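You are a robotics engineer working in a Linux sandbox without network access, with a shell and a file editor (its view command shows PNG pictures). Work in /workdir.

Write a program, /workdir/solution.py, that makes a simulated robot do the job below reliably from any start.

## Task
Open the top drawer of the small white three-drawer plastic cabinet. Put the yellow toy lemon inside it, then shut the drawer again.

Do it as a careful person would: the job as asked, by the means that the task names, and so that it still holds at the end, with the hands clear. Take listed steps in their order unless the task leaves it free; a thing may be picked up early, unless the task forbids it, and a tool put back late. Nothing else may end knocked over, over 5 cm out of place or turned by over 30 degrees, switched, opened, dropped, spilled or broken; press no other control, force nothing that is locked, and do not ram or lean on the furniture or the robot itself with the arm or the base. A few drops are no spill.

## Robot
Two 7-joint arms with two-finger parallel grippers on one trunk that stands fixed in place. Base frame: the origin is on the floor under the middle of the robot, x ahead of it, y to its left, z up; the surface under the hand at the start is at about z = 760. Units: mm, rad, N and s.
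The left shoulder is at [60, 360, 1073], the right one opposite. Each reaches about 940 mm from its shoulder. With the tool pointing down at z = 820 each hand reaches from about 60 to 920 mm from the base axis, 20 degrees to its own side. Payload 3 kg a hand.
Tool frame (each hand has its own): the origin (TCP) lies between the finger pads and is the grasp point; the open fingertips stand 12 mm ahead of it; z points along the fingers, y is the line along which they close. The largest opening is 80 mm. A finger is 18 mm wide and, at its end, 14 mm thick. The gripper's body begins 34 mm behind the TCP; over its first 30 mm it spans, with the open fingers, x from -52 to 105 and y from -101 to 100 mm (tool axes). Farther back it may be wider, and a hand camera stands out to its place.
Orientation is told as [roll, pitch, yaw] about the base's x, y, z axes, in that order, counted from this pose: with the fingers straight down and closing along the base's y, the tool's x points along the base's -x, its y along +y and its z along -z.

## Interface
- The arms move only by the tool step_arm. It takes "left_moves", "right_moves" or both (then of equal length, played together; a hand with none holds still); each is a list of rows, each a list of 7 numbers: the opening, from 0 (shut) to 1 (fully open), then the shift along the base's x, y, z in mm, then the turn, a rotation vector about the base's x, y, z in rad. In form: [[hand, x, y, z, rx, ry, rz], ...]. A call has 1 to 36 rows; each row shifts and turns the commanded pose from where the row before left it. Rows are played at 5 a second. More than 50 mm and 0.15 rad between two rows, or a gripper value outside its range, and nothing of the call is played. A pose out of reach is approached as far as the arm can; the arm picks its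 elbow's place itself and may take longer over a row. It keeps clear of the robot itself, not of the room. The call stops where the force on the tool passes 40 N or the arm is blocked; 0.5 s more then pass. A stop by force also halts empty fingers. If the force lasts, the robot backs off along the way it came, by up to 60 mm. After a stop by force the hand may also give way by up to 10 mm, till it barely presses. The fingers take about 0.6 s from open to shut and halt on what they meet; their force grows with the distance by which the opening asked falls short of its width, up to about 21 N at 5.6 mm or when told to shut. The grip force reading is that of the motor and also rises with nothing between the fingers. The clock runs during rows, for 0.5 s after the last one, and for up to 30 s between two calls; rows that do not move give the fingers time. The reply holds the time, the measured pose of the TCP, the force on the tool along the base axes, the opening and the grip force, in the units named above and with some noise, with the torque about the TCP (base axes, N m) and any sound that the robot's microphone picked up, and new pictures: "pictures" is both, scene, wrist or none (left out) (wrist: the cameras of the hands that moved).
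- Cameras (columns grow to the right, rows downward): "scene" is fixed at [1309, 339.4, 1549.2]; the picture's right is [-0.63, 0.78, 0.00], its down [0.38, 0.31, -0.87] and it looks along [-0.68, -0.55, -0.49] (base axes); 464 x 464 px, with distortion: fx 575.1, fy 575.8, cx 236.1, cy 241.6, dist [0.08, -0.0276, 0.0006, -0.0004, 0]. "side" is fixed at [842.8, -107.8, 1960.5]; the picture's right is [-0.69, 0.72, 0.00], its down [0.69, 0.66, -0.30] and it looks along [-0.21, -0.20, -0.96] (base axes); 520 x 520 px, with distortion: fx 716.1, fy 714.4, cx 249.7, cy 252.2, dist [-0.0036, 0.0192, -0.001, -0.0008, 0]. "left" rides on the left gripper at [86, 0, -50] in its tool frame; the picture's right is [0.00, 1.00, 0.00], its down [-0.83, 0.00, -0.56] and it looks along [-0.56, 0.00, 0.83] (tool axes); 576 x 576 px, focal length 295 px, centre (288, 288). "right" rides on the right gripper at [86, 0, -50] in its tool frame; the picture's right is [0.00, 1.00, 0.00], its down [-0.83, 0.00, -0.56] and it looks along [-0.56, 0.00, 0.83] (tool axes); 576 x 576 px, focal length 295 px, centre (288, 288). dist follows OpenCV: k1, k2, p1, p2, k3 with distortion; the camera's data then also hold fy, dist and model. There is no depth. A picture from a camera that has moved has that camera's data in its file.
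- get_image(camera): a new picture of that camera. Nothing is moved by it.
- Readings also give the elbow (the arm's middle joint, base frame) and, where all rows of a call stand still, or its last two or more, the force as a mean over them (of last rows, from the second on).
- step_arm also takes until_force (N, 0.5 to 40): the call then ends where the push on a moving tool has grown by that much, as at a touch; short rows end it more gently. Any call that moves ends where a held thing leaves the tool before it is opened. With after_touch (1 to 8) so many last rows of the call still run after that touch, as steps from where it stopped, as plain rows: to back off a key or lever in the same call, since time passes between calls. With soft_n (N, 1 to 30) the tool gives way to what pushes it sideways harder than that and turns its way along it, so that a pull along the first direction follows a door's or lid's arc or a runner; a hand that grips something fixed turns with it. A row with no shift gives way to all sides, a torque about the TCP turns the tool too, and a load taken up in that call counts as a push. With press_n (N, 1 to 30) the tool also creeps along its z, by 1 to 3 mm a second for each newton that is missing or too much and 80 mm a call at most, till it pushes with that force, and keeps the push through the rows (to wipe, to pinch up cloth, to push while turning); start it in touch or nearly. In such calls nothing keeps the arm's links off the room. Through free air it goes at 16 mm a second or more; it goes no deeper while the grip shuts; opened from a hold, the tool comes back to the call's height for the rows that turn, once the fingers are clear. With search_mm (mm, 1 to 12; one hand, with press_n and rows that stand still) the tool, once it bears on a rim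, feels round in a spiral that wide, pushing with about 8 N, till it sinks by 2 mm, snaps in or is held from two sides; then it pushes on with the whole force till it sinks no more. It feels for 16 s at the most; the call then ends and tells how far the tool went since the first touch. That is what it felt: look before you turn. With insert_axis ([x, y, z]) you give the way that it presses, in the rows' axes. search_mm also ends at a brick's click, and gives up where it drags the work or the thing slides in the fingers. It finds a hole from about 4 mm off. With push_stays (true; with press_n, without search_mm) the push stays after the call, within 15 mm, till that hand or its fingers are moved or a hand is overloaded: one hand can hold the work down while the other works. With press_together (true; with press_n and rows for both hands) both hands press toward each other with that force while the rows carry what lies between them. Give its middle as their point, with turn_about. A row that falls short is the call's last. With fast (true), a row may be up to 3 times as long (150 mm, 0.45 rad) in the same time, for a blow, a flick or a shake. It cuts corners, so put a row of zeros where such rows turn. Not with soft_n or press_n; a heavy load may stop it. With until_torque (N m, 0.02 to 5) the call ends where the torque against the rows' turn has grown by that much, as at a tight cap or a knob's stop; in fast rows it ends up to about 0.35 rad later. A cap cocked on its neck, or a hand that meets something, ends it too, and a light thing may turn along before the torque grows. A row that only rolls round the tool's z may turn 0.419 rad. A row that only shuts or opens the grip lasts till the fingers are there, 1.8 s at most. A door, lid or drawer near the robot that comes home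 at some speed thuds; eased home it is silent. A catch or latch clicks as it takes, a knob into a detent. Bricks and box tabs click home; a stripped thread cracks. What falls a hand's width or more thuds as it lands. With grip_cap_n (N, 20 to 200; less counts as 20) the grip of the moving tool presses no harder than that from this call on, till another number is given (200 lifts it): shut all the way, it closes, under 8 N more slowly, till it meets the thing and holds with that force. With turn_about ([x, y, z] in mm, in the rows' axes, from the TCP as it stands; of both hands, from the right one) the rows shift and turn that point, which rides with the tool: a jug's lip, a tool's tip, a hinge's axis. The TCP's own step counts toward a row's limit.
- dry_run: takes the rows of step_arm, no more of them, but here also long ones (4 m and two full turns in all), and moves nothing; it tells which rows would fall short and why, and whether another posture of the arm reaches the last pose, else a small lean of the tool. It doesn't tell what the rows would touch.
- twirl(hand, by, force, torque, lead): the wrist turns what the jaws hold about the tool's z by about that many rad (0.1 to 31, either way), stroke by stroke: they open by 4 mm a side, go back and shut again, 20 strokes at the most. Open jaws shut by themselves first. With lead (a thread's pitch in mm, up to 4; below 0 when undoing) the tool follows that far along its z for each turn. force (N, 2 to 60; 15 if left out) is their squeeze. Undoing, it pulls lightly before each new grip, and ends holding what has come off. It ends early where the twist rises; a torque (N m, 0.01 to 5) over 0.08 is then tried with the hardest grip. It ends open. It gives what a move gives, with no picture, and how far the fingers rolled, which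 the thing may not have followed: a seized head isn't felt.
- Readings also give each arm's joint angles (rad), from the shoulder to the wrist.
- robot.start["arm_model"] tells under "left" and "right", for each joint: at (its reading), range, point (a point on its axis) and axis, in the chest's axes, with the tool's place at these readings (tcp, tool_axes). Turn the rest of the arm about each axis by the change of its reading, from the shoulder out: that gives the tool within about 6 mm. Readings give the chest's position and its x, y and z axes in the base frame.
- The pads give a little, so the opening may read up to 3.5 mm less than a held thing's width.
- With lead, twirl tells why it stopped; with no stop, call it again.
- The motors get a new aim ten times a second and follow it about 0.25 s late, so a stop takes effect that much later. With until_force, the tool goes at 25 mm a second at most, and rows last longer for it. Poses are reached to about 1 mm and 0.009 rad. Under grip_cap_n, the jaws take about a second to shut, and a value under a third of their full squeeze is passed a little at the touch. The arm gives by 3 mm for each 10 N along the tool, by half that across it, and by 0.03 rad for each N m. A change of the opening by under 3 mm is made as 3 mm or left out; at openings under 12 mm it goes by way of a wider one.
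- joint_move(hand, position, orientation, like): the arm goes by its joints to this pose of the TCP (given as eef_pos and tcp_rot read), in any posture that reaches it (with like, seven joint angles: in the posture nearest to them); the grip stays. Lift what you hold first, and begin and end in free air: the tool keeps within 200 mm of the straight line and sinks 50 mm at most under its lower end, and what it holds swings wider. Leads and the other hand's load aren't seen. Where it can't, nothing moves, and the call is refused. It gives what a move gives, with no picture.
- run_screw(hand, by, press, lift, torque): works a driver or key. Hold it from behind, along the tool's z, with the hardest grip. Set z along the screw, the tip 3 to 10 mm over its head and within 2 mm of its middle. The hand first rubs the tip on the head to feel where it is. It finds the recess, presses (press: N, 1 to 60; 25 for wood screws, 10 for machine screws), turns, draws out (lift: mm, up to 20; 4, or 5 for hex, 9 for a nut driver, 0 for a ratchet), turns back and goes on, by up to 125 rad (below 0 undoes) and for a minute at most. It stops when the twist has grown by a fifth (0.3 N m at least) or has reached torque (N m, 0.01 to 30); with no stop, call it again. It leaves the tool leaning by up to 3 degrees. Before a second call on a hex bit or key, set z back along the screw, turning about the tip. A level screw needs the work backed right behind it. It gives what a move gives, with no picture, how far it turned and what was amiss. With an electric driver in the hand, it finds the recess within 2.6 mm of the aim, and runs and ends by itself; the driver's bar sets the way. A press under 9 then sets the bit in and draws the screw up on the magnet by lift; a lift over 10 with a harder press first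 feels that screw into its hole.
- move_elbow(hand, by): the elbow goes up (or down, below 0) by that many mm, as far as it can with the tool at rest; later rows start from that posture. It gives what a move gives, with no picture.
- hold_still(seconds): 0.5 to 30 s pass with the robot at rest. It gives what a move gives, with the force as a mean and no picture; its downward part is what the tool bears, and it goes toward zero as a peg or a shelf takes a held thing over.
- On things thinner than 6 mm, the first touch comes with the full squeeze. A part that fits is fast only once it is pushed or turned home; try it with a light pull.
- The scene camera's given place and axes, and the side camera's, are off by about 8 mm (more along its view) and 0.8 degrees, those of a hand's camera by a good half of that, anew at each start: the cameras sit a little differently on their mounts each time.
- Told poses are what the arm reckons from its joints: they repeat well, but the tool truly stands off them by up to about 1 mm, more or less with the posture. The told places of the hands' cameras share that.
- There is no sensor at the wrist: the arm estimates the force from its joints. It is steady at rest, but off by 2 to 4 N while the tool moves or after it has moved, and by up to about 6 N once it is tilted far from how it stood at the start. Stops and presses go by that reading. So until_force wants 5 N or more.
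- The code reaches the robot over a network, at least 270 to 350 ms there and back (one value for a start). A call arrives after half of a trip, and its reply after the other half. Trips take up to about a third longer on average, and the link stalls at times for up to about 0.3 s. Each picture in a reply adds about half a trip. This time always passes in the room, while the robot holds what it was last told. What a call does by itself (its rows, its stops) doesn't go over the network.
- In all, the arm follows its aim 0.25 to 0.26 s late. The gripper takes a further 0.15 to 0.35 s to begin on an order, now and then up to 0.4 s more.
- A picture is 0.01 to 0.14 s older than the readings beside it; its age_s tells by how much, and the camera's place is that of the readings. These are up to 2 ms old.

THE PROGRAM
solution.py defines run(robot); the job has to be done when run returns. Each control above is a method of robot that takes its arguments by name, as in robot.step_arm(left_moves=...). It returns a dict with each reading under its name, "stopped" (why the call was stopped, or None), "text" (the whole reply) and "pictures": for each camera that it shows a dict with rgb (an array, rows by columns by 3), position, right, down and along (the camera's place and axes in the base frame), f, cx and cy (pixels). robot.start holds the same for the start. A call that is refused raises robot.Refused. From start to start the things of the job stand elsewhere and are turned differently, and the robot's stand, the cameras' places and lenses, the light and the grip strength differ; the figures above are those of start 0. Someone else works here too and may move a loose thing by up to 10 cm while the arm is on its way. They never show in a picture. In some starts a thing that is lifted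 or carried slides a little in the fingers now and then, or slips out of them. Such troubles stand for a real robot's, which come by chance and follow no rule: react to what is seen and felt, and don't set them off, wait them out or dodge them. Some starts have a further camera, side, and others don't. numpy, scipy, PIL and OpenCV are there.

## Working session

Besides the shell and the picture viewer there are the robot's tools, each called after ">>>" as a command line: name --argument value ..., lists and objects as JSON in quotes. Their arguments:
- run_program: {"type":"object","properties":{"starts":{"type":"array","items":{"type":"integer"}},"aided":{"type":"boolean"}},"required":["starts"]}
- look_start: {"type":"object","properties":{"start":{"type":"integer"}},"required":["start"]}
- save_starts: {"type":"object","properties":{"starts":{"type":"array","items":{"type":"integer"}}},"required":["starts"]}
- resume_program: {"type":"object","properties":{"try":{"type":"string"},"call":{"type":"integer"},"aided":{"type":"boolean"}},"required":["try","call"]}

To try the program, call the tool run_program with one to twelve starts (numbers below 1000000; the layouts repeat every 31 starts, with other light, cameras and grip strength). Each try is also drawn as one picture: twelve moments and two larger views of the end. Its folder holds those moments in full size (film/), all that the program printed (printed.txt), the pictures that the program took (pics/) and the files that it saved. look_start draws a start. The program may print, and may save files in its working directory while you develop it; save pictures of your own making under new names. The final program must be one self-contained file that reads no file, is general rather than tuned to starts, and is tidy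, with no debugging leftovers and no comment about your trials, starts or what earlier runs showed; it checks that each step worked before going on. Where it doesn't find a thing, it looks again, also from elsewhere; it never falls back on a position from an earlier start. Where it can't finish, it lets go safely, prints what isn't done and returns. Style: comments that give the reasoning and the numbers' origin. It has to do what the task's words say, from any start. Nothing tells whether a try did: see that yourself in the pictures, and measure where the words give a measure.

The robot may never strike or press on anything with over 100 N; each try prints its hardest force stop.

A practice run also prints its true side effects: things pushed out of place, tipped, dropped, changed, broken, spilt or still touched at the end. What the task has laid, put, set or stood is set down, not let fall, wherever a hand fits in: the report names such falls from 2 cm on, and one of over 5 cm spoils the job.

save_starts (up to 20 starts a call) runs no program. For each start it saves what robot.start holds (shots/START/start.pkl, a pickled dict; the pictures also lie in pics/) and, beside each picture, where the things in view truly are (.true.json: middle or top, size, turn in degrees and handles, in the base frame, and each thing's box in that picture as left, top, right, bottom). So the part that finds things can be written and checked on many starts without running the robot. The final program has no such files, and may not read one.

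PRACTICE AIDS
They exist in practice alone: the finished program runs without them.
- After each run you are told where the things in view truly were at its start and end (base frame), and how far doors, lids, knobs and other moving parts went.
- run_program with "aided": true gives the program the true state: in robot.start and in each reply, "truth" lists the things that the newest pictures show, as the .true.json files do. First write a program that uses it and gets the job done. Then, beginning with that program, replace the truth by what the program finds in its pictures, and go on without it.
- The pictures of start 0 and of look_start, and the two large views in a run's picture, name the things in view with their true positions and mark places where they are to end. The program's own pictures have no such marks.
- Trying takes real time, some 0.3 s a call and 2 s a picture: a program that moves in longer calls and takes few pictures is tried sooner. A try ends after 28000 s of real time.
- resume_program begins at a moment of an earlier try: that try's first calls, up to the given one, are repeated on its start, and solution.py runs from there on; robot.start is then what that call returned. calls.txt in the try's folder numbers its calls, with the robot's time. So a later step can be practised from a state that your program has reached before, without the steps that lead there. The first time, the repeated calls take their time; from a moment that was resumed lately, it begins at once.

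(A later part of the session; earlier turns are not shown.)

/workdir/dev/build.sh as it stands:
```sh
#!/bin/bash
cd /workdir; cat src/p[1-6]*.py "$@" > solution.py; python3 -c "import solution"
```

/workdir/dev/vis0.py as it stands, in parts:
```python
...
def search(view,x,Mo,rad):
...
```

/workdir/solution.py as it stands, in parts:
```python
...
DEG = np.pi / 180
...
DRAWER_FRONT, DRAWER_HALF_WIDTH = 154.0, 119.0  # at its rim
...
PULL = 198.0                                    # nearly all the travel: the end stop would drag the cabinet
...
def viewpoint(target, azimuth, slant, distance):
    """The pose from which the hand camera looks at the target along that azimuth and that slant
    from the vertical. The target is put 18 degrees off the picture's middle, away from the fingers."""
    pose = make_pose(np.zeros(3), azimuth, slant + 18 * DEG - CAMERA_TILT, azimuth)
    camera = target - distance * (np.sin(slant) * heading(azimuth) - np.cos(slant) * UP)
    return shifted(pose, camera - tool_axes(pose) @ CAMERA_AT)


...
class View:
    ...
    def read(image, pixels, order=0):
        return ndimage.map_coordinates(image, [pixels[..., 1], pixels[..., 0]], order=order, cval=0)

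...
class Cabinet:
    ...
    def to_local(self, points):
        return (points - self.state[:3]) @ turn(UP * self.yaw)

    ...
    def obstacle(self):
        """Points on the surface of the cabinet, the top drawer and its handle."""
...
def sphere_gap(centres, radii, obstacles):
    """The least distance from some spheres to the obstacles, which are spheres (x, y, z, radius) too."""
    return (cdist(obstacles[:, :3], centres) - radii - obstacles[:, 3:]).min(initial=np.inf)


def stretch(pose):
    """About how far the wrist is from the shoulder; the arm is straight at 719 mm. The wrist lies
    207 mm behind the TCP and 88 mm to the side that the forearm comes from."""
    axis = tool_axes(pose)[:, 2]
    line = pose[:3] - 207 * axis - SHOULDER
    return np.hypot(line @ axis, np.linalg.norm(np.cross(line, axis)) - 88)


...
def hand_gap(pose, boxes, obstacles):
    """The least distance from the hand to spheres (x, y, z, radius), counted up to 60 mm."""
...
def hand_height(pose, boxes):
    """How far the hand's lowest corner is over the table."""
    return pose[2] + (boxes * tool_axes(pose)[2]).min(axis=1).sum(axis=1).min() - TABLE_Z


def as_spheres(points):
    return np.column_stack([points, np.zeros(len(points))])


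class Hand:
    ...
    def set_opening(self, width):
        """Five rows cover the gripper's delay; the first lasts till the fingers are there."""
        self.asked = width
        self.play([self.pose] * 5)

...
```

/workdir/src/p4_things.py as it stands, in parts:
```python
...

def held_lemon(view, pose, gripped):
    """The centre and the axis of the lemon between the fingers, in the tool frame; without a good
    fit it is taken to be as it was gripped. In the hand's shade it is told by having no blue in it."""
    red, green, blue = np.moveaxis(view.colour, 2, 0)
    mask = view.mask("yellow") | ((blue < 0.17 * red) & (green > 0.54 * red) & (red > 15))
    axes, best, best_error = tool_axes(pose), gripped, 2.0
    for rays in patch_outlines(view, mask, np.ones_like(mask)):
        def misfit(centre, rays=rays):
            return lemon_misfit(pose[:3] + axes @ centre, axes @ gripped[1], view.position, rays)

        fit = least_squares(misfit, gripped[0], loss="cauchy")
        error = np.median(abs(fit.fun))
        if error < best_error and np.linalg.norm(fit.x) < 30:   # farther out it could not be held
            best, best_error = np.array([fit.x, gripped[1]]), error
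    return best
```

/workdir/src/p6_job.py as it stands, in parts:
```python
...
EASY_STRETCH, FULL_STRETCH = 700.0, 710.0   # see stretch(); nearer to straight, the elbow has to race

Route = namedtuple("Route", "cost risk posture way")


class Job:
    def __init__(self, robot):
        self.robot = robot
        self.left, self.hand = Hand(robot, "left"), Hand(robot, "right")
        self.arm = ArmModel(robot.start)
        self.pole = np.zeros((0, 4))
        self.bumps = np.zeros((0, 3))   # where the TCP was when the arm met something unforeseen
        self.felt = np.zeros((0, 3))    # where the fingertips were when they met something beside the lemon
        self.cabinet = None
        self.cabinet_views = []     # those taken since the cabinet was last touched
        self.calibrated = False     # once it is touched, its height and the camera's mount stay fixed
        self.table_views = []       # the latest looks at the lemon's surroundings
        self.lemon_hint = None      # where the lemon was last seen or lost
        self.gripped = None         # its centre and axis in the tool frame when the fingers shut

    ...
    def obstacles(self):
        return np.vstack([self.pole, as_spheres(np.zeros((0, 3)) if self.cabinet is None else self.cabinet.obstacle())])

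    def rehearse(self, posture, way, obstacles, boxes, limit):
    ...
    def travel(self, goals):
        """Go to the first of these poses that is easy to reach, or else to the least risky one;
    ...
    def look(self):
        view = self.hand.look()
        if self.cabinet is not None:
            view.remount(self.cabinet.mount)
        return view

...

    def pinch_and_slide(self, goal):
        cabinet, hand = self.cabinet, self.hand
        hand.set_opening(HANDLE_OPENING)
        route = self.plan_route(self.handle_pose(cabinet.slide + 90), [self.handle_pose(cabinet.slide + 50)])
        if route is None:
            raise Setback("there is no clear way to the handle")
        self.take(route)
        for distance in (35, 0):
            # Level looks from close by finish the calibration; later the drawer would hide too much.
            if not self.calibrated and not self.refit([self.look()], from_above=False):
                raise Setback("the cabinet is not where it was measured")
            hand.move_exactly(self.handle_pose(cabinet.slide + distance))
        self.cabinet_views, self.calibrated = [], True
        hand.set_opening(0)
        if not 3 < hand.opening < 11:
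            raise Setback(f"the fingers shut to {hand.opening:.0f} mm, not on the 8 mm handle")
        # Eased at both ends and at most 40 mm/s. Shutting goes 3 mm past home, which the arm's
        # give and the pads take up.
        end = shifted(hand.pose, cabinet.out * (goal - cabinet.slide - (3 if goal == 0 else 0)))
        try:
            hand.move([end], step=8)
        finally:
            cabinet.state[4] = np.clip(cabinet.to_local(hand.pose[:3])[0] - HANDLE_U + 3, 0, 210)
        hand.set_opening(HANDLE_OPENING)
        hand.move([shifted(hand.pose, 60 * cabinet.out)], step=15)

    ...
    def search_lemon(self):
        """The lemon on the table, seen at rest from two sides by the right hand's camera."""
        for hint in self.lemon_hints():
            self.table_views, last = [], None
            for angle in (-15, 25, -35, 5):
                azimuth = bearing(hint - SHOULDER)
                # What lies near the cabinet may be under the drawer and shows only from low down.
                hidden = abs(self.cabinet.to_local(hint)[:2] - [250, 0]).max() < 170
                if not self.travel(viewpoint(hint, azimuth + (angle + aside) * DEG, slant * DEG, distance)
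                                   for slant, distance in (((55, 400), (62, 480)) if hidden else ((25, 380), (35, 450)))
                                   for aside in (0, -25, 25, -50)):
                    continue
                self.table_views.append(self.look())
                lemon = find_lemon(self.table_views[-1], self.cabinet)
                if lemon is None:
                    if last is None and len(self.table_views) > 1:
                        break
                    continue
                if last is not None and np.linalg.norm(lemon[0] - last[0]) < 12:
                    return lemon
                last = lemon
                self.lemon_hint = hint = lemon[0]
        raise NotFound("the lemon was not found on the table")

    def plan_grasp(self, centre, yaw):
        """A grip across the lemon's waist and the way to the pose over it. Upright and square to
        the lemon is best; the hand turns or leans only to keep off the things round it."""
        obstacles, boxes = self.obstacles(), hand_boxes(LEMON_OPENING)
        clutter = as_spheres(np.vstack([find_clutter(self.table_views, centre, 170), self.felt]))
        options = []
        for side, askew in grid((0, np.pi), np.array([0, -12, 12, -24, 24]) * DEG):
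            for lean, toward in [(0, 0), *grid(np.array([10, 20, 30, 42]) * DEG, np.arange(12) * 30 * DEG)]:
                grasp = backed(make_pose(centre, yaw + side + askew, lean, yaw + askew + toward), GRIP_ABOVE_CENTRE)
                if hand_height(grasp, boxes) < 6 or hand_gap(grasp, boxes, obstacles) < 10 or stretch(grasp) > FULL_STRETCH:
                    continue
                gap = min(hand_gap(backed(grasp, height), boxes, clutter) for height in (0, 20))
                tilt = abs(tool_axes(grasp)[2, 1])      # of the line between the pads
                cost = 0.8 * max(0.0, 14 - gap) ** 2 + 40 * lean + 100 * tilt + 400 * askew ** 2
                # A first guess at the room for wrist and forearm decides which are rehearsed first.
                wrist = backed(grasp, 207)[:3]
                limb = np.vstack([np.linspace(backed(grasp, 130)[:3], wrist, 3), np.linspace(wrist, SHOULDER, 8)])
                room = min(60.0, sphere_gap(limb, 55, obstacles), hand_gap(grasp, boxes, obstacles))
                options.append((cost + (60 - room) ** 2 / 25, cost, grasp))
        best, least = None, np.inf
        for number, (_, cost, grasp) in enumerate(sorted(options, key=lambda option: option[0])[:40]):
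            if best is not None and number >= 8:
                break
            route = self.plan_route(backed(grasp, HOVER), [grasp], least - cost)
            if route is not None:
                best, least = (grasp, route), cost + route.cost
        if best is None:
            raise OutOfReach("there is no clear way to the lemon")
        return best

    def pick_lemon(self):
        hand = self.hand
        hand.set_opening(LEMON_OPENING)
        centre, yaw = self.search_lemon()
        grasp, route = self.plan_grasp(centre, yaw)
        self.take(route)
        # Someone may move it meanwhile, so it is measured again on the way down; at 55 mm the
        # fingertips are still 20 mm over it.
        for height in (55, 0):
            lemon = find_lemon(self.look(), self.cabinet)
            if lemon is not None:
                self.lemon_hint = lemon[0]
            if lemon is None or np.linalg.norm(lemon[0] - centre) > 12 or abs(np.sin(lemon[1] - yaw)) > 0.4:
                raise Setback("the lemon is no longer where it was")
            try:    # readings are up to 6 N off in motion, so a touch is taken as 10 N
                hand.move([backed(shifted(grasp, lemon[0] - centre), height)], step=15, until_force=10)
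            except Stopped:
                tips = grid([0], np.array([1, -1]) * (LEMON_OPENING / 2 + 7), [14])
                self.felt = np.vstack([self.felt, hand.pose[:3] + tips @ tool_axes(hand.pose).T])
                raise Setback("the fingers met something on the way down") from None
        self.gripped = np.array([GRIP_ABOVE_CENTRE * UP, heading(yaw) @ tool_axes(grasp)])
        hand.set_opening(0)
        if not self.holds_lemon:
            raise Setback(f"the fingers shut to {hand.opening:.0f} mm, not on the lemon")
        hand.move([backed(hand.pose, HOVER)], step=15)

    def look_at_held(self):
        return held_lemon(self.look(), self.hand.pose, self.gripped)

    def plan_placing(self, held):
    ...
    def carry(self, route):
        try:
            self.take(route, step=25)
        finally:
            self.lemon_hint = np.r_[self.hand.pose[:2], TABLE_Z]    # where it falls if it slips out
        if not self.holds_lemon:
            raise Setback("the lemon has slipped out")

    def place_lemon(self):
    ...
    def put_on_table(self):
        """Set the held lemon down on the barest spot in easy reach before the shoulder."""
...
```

View /workdir/v/a.png

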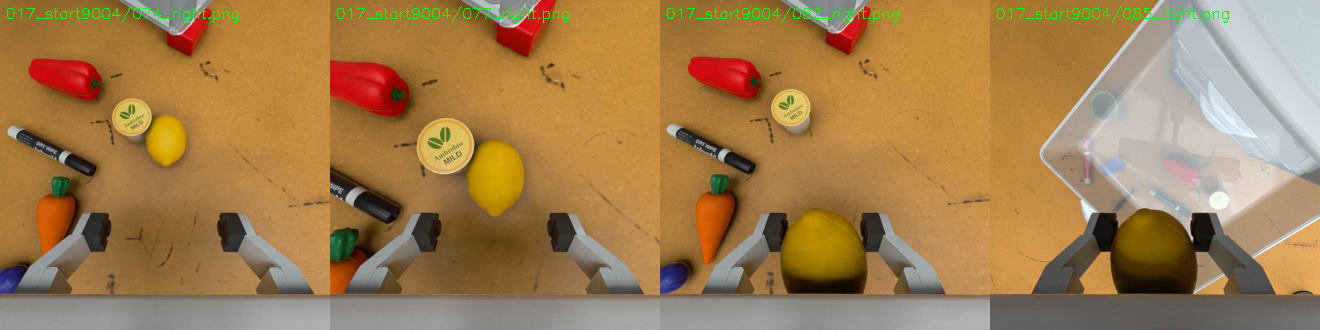

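```bash
cd /workdir && python3 - <<'EOF'
p='src/p4_things.py'; s=open(p).read()
s=s.replace('''def held_lemon(view, pose, gripped):
    """The centre and the axis of the lemon between the fingers, in the tool frame; without a good
    fit it is taken to be as it was gripped. In the hand's shade it is told by having no blue in it."""''','''def held_lemon(view, pose, before):
    """The centre and the axis of the lemon between the fingers, in the tool frame; without a good
    fit it is taken to be as before. In the hand's shade it is told by having no blue in it."""''').replace("gripped","before")
open(p,'w').write(s)
p='src/p6_job.py'; s=open(p).read()
s=s.replace("        self.gripped = None         # its centre and axis in the tool frame when the fingers shut","        self.held = None            # its centre and axis in the tool frame, once it is gripped")
s=s.replace('''        return held_lemon(self.look(), self.hand.pose, self.gripped)
''','''        self.held = held_lemon(self.look(), self.hand.pose, self.held)
        return self.held
''').replace("self.gripped","self.held")
open(p,'w').write(s)
EOF
dev/build.sh; awk 'length>118{print FILENAME": "FNR": "length}' src/*; python3 -m pyflakes solution.py 2>&1 | head; python3 - <<'EOF'
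import re
s=open('/workdir/solution.py').read()
for n in set(re.findall(r'\b[A-Za-z_][A-Za-z_0-9]{3,}\b',s)):
    if len(re.findall(r'\b'+n+r'\b',s))==1 and re.search(r'(def |^\s*|, |self\.)'+n+r'(\(| =|, [A-Z_]+.* =)',s,re.M): print(n,end=' ')
EOF
echo; sed -n '/^    def plan_grasp/,/^    def fetch_from/p' src/p6_job.py | sed -n '33,140p'
```

```text
src/p6_job.py: 43: 120
src/p6_job.py: 321: 120
src/p6_job.py: 345: 124
python3.13: No module named pyflakes

        hand.set_opening(LEMON_OPENING)
        centre, yaw = self.search_lemon()
        grasp, route = self.plan_grasp(centre, yaw)
        self.take(route)
        # Someone may move it meanwhile, so it is measured again on the way down; at 55 mm the
        # fingertips are still 20 mm over it.
        for height in (55, 0):
            lemon = find_lemon(self.look(), self.cabinet)
            if lemon is not None:
                self.lemon_hint = lemon[0]
            if lemon is None or np.linalg.norm(lemon[0] - centre) > 12 or abs(np.sin(lemon[1] - yaw)) > 0.4:
                raise Setback("the lemon is no longer where it was")
            try:    # readings are up to 6 N off in motion, so a touch is taken as 10 N
                hand.move([backed(shifted(grasp, lemon[0] - centre), height)], step=15, until_force=10)
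            except Stopped:
                tips = grid([0], np.array([1, -1]) * (LEMON_OPENING / 2 + 7), [14])
                self.felt = np.vstack([self.felt, hand.pose[:3] + tips @ tool_axes(hand.pose).T])
                raise Setback("the fingers met something on the way down") from None
        self.held = np.array([GRIP_ABOVE_CENTRE * UP, heading(yaw) @ tool_axes(grasp)])
        hand.set_opening(0)
        if not self.holds_lemon:
            raise Setback(f"the fingers shut to {hand.opening:.0f} mm, not on the lemon")
        hand.move([backed(hand.pose, HOVER)], step=15)

    def look_at_held(self):
        self.held = held_lemon(self.look(), self.hand.pose, self.held)
        return self.held

    def plan_placing(self, held):
        """Where and how to set the lemon into the drawer, and the way to the pose over that.

        With the lemon on the drawer's floor the hand's body is about level with the rim, and the
        drawer is at the end of the arm's reach. So spot, yaw and lean are searched for the pose
        that leaves the least gap under the lemon while the hand keeps 3.5 mm from the drawer."""
        cabinet, boxes = self.cabinet, hand_boxes(RELEASE_OPENING)
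        lid_edge = cabinet.to_base(grid([HALF_DEPTH], span(-HALF_WIDTH, HALF_WIDTH, 5), (-14, -7, 0)))
        walls = as_spheres(np.vstack([cabinet.drawer_points(5, [RIM_Z, RIM_Z - 25]), lid_edge]))
        options = []
        # 53 mm from a wall's outside leave the lemon 8 mm of room whichever way it points.
        for back, v, lean in grid(span(53, 113, 12), span(-66, 66, 11), np.array([0, 2.5, 5, 8, 12]) * DEG):
            spot = cabinet.to_base([DRAWER_FRONT + cabinet.slide - back, v, FLOOR_Z])
            if stretch(make_pose(spot + 35 * UP, 0.0, lean, bearing(spot - SHOULDER))) > FULL_STRETCH:
                continue
            for yaw in cabinet.yaw + np.arange(24) * 15 * DEG:
                setting = (spot, yaw, lean, bearing(spot - SHOULDER))
                pose, gap = resting_pose(*setting, held), 1.0      # under the lemon, so as not to press
                while gap < 17 and (room := hand_gap(shifted(pose, UP * gap), boxes, walls)) < 3.5:
                    gap += 4 - room
                if gap < 17:
                    # The fingers and the lemon, far from the arm's stiff parts, want some room too.
                    finger_room = min(10.0, hand_gap(pose, boxes[3:], walls))
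                    options.append((gap + 0.5 * abs(pose[5] - 1) + 0.2 * abs(pose[5] - self.hand.pose[5])
                                    + max(0, stretch(pose) - 695) / 10 - 0.3 * finger_room, gap, setting))
        for _, gap, setting in sorted(options, key=lambda option: option[0])[:30]:
            pose = shifted(resting_pose(*setting, held), UP * gap)
            route = self.plan_route(over(pose, RIM_Z - FLOOR_Z + 35), [over(pose, 45)])
            if route is not None:
                return setting, gap, route
        raise Setback("there is no clear way into the drawer")

    def carry(self, route):
        try:
            self.take(route, step=25)
        finally:
            self.lemon_hint = np.r_[self.hand.pose[:2], TABLE_Z]    # where it falls if it slips out
        if not self.holds_lemon:
            raise Setback("the lemon has slipped out")

    def place_lemon(self):
        hand = self.hand
        held = self.look_at_held()
        setting, gap, route = self.plan_placing(held)
        self.carry(route)
        # It may have slid in the fingers: then the hand stops that much higher. It goes down by
        # position, since even a light press on the open drawer would tip the cabinet.
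        pose = shifted(resting_pose(*setting, held), UP * gap)
        pose = raised(pose, resting_pose(*setting, self.look_at_held())[2] + 1)
        self.cabinet_views = []
        hand.move_exactly(over(pose, 45))
        hand.move([pose], step=8)
        hand.set_opening(RELEASE_OPENING)
        hand.move([route.way[-1]], step=15)

    def lemon_in_drawer(self):
        """Whether some spot on the drawer's floor has a lemon's core over it that is yellow in
        both views; two views fix its height. The lemon may be seen through a milky wall."""
        views, cabinet = self.inspect(), self.cabinet
        spots = grid(span(DRAWER_FRONT - 40, DRAWER_FRONT + cabinet.slide - 30, 5), span(-90, 90, 5),
                     [FLOOR_Z + LEMON_RADIUS])
        cores = cabinet.to_base(spots[:, None] + 14 * np.vstack([np.eye(3), -np.eye(3)]))
        return np.all([view.shows(cores, view.mask("pale yellow")) for view in views], axis=(0, 2)).any()

    def put_on_table(self):
        """Set the held lemon down on the barest spot in easy reach before the shoulder."""
        hand = self.hand
        self.travel([HOME])
        middle = np.r_[HOME[0] + 80, HOME[1] - 80, TABLE_Z]
        things = np.vstack([self.obstacles(), as_spheres(find_clutter([self.look()], middle, 260))])
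        boxes, held = hand_boxes(LEMON_OPENING, True), self.look_at_held()
        poses = [resting_pose(middle + offset, 0.0, 0.0, 0.0, held)
                 for offset in grid((0, -50, 50, -100), (0, 50, -50, 100, -100), [1])]
        for pose in sorted(poses, key=lambda pose: -hand_gap(pose, boxes, things)):
            route = self.plan_route(backed(pose, HOVER), [pose])
            if route is not None:
                self.carry(route)
                pose = resting_pose(np.r_[pose[:2], TABLE_Z + 1], 0.0, 0.0, 0.0, self.look_at_held())
                hand.move([pose], step=12)
                hand.set_opening(LEMON_OPENING)
```

```bash
cd /workdir && python3 - <<'EOF'
p='src/p6_job.py'; s=open(p).read()
def rep(a,b):
    global s
    assert a in s, a
    s=s.replace(a,b)
rep('''        except Stopped:
            if loaded == self.holds_lemon:
''','''        except Stopped:
            if loaded:
                hand.set_opening(0)     # the fingers shut right up if it was the lemon slipping out
            if loaded == self.holds_lemon:
''')
rep('''                if not self.holds_lemon:
                    self.pick_lemon()
                self.place_lemon()
''','''                if self.holds_lemon:    # the last grip did not get it in; a new one may
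                    self.put_on_table()
                self.pick_lemon()
                self.place_lemon()
''')
rep('''        return np.vstack([self.pole, as_spheres(np.zeros((0, 3)) if self.cabinet is None else self.cabinet.obstacle())])
''','''        if self.cabinet is None:
            return self.pole
        return np.vstack([self.pole, as_spheres(self.cabinet.obstacle())])
''')
rep('''                hidden = abs(self.cabinet.to_local(hint)[:2] - [250, 0]).max() < 170
                if not self.travel(viewpoint(hint, azimuth + (angle + aside) * DEG, slant * DEG, distance)
                                   for slant, distance in (((55, 400), (62, 480)) if hidden else ((25, 380), (35, 450)))
                                   for aside in (0, -25, 25, -50)):
''','''                hidden = abs(self.cabinet.to_local(hint)[:2] - [DRAWER_FRONT + PULL / 2, 0]).max() < 170
                stands = ((55, 400), (62, 480)) if hidden else ((25, 380), (35, 450))
                if not self.travel(viewpoint(hint, azimuth + (angle + aside) * DEG, slant * DEG, distance)
                                   for slant, distance in stands for aside in (0, -25, 25, -50)):
''')
rep('''                if hand_height(grasp, boxes) < 6 or hand_gap(grasp, boxes, obstacles) < 10 or stretch(grasp) > FULL_STRETCH:
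                    continue
''','''                room = hand_gap(grasp, boxes, obstacles)
                if hand_height(grasp, boxes) < 6 or room < 10 or stretch(grasp) > FULL_STRETCH:
                    continue
''')
rep("room = min(60.0, sphere_gap(limb, 55, obstacles), hand_gap(grasp, boxes, obstacles))","room = min(room, sphere_gap(limb, 55, obstacles))")
rep('''                cost = 0.8 * max(0.0, 14 - gap)''','''                # 7 mm from a neighbour weighs about as much as 18 degrees askew or the steepest lean.
                cost = 0.8 * max(0.0, 14 - gap)''')
rep('''Route = namedtuple("Route", "cost risk posture way")
''','''# A rehearsed move: the posture to take first (or None), then the waypoints.
Route = namedtuple("Route", "cost risk posture way")
''')
rep('''class Job:
    def __init__''','''class Job:
    """The steps of the task, and what has been measured so far."""

    def __init__''')
rep('''    def pinch_and_slide(self, goal):
''','''    def pinch_and_slide(self, goal):
        """Take the top handle, move it along the runners to that slide, and let go."""
''')
rep('''    def pick_lemon(self):
''','''    def pick_lemon(self):
        """Find the lemon, grip it and lift it clear of the small things."""
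''')
rep('''    def place_lemon(self):
''','''    def place_lemon(self):
        """Set the held lemon on the drawer's floor and lift the hand out."""
''')
rep('''    def carry(self, route):
        try:''','''    def carry(self, route):
        """Take a route with the lemon, at most 125 mm/s, and see that it is still held."""
        try:''')
open(p,'w').write(s)
EOF
dev/build.sh; awk 'length>118{print FILENAME": "FNR": "length}' src/*; grep -n -i -E "trial|start [0-9]|debug|run [0-9]|earlier" solution.py; wc solution.py; md5sum solution.py
```

```text
 1355  8783 71044 solution.py
1643ad3444cde988f1209382bc4f05c8  solution.py
```

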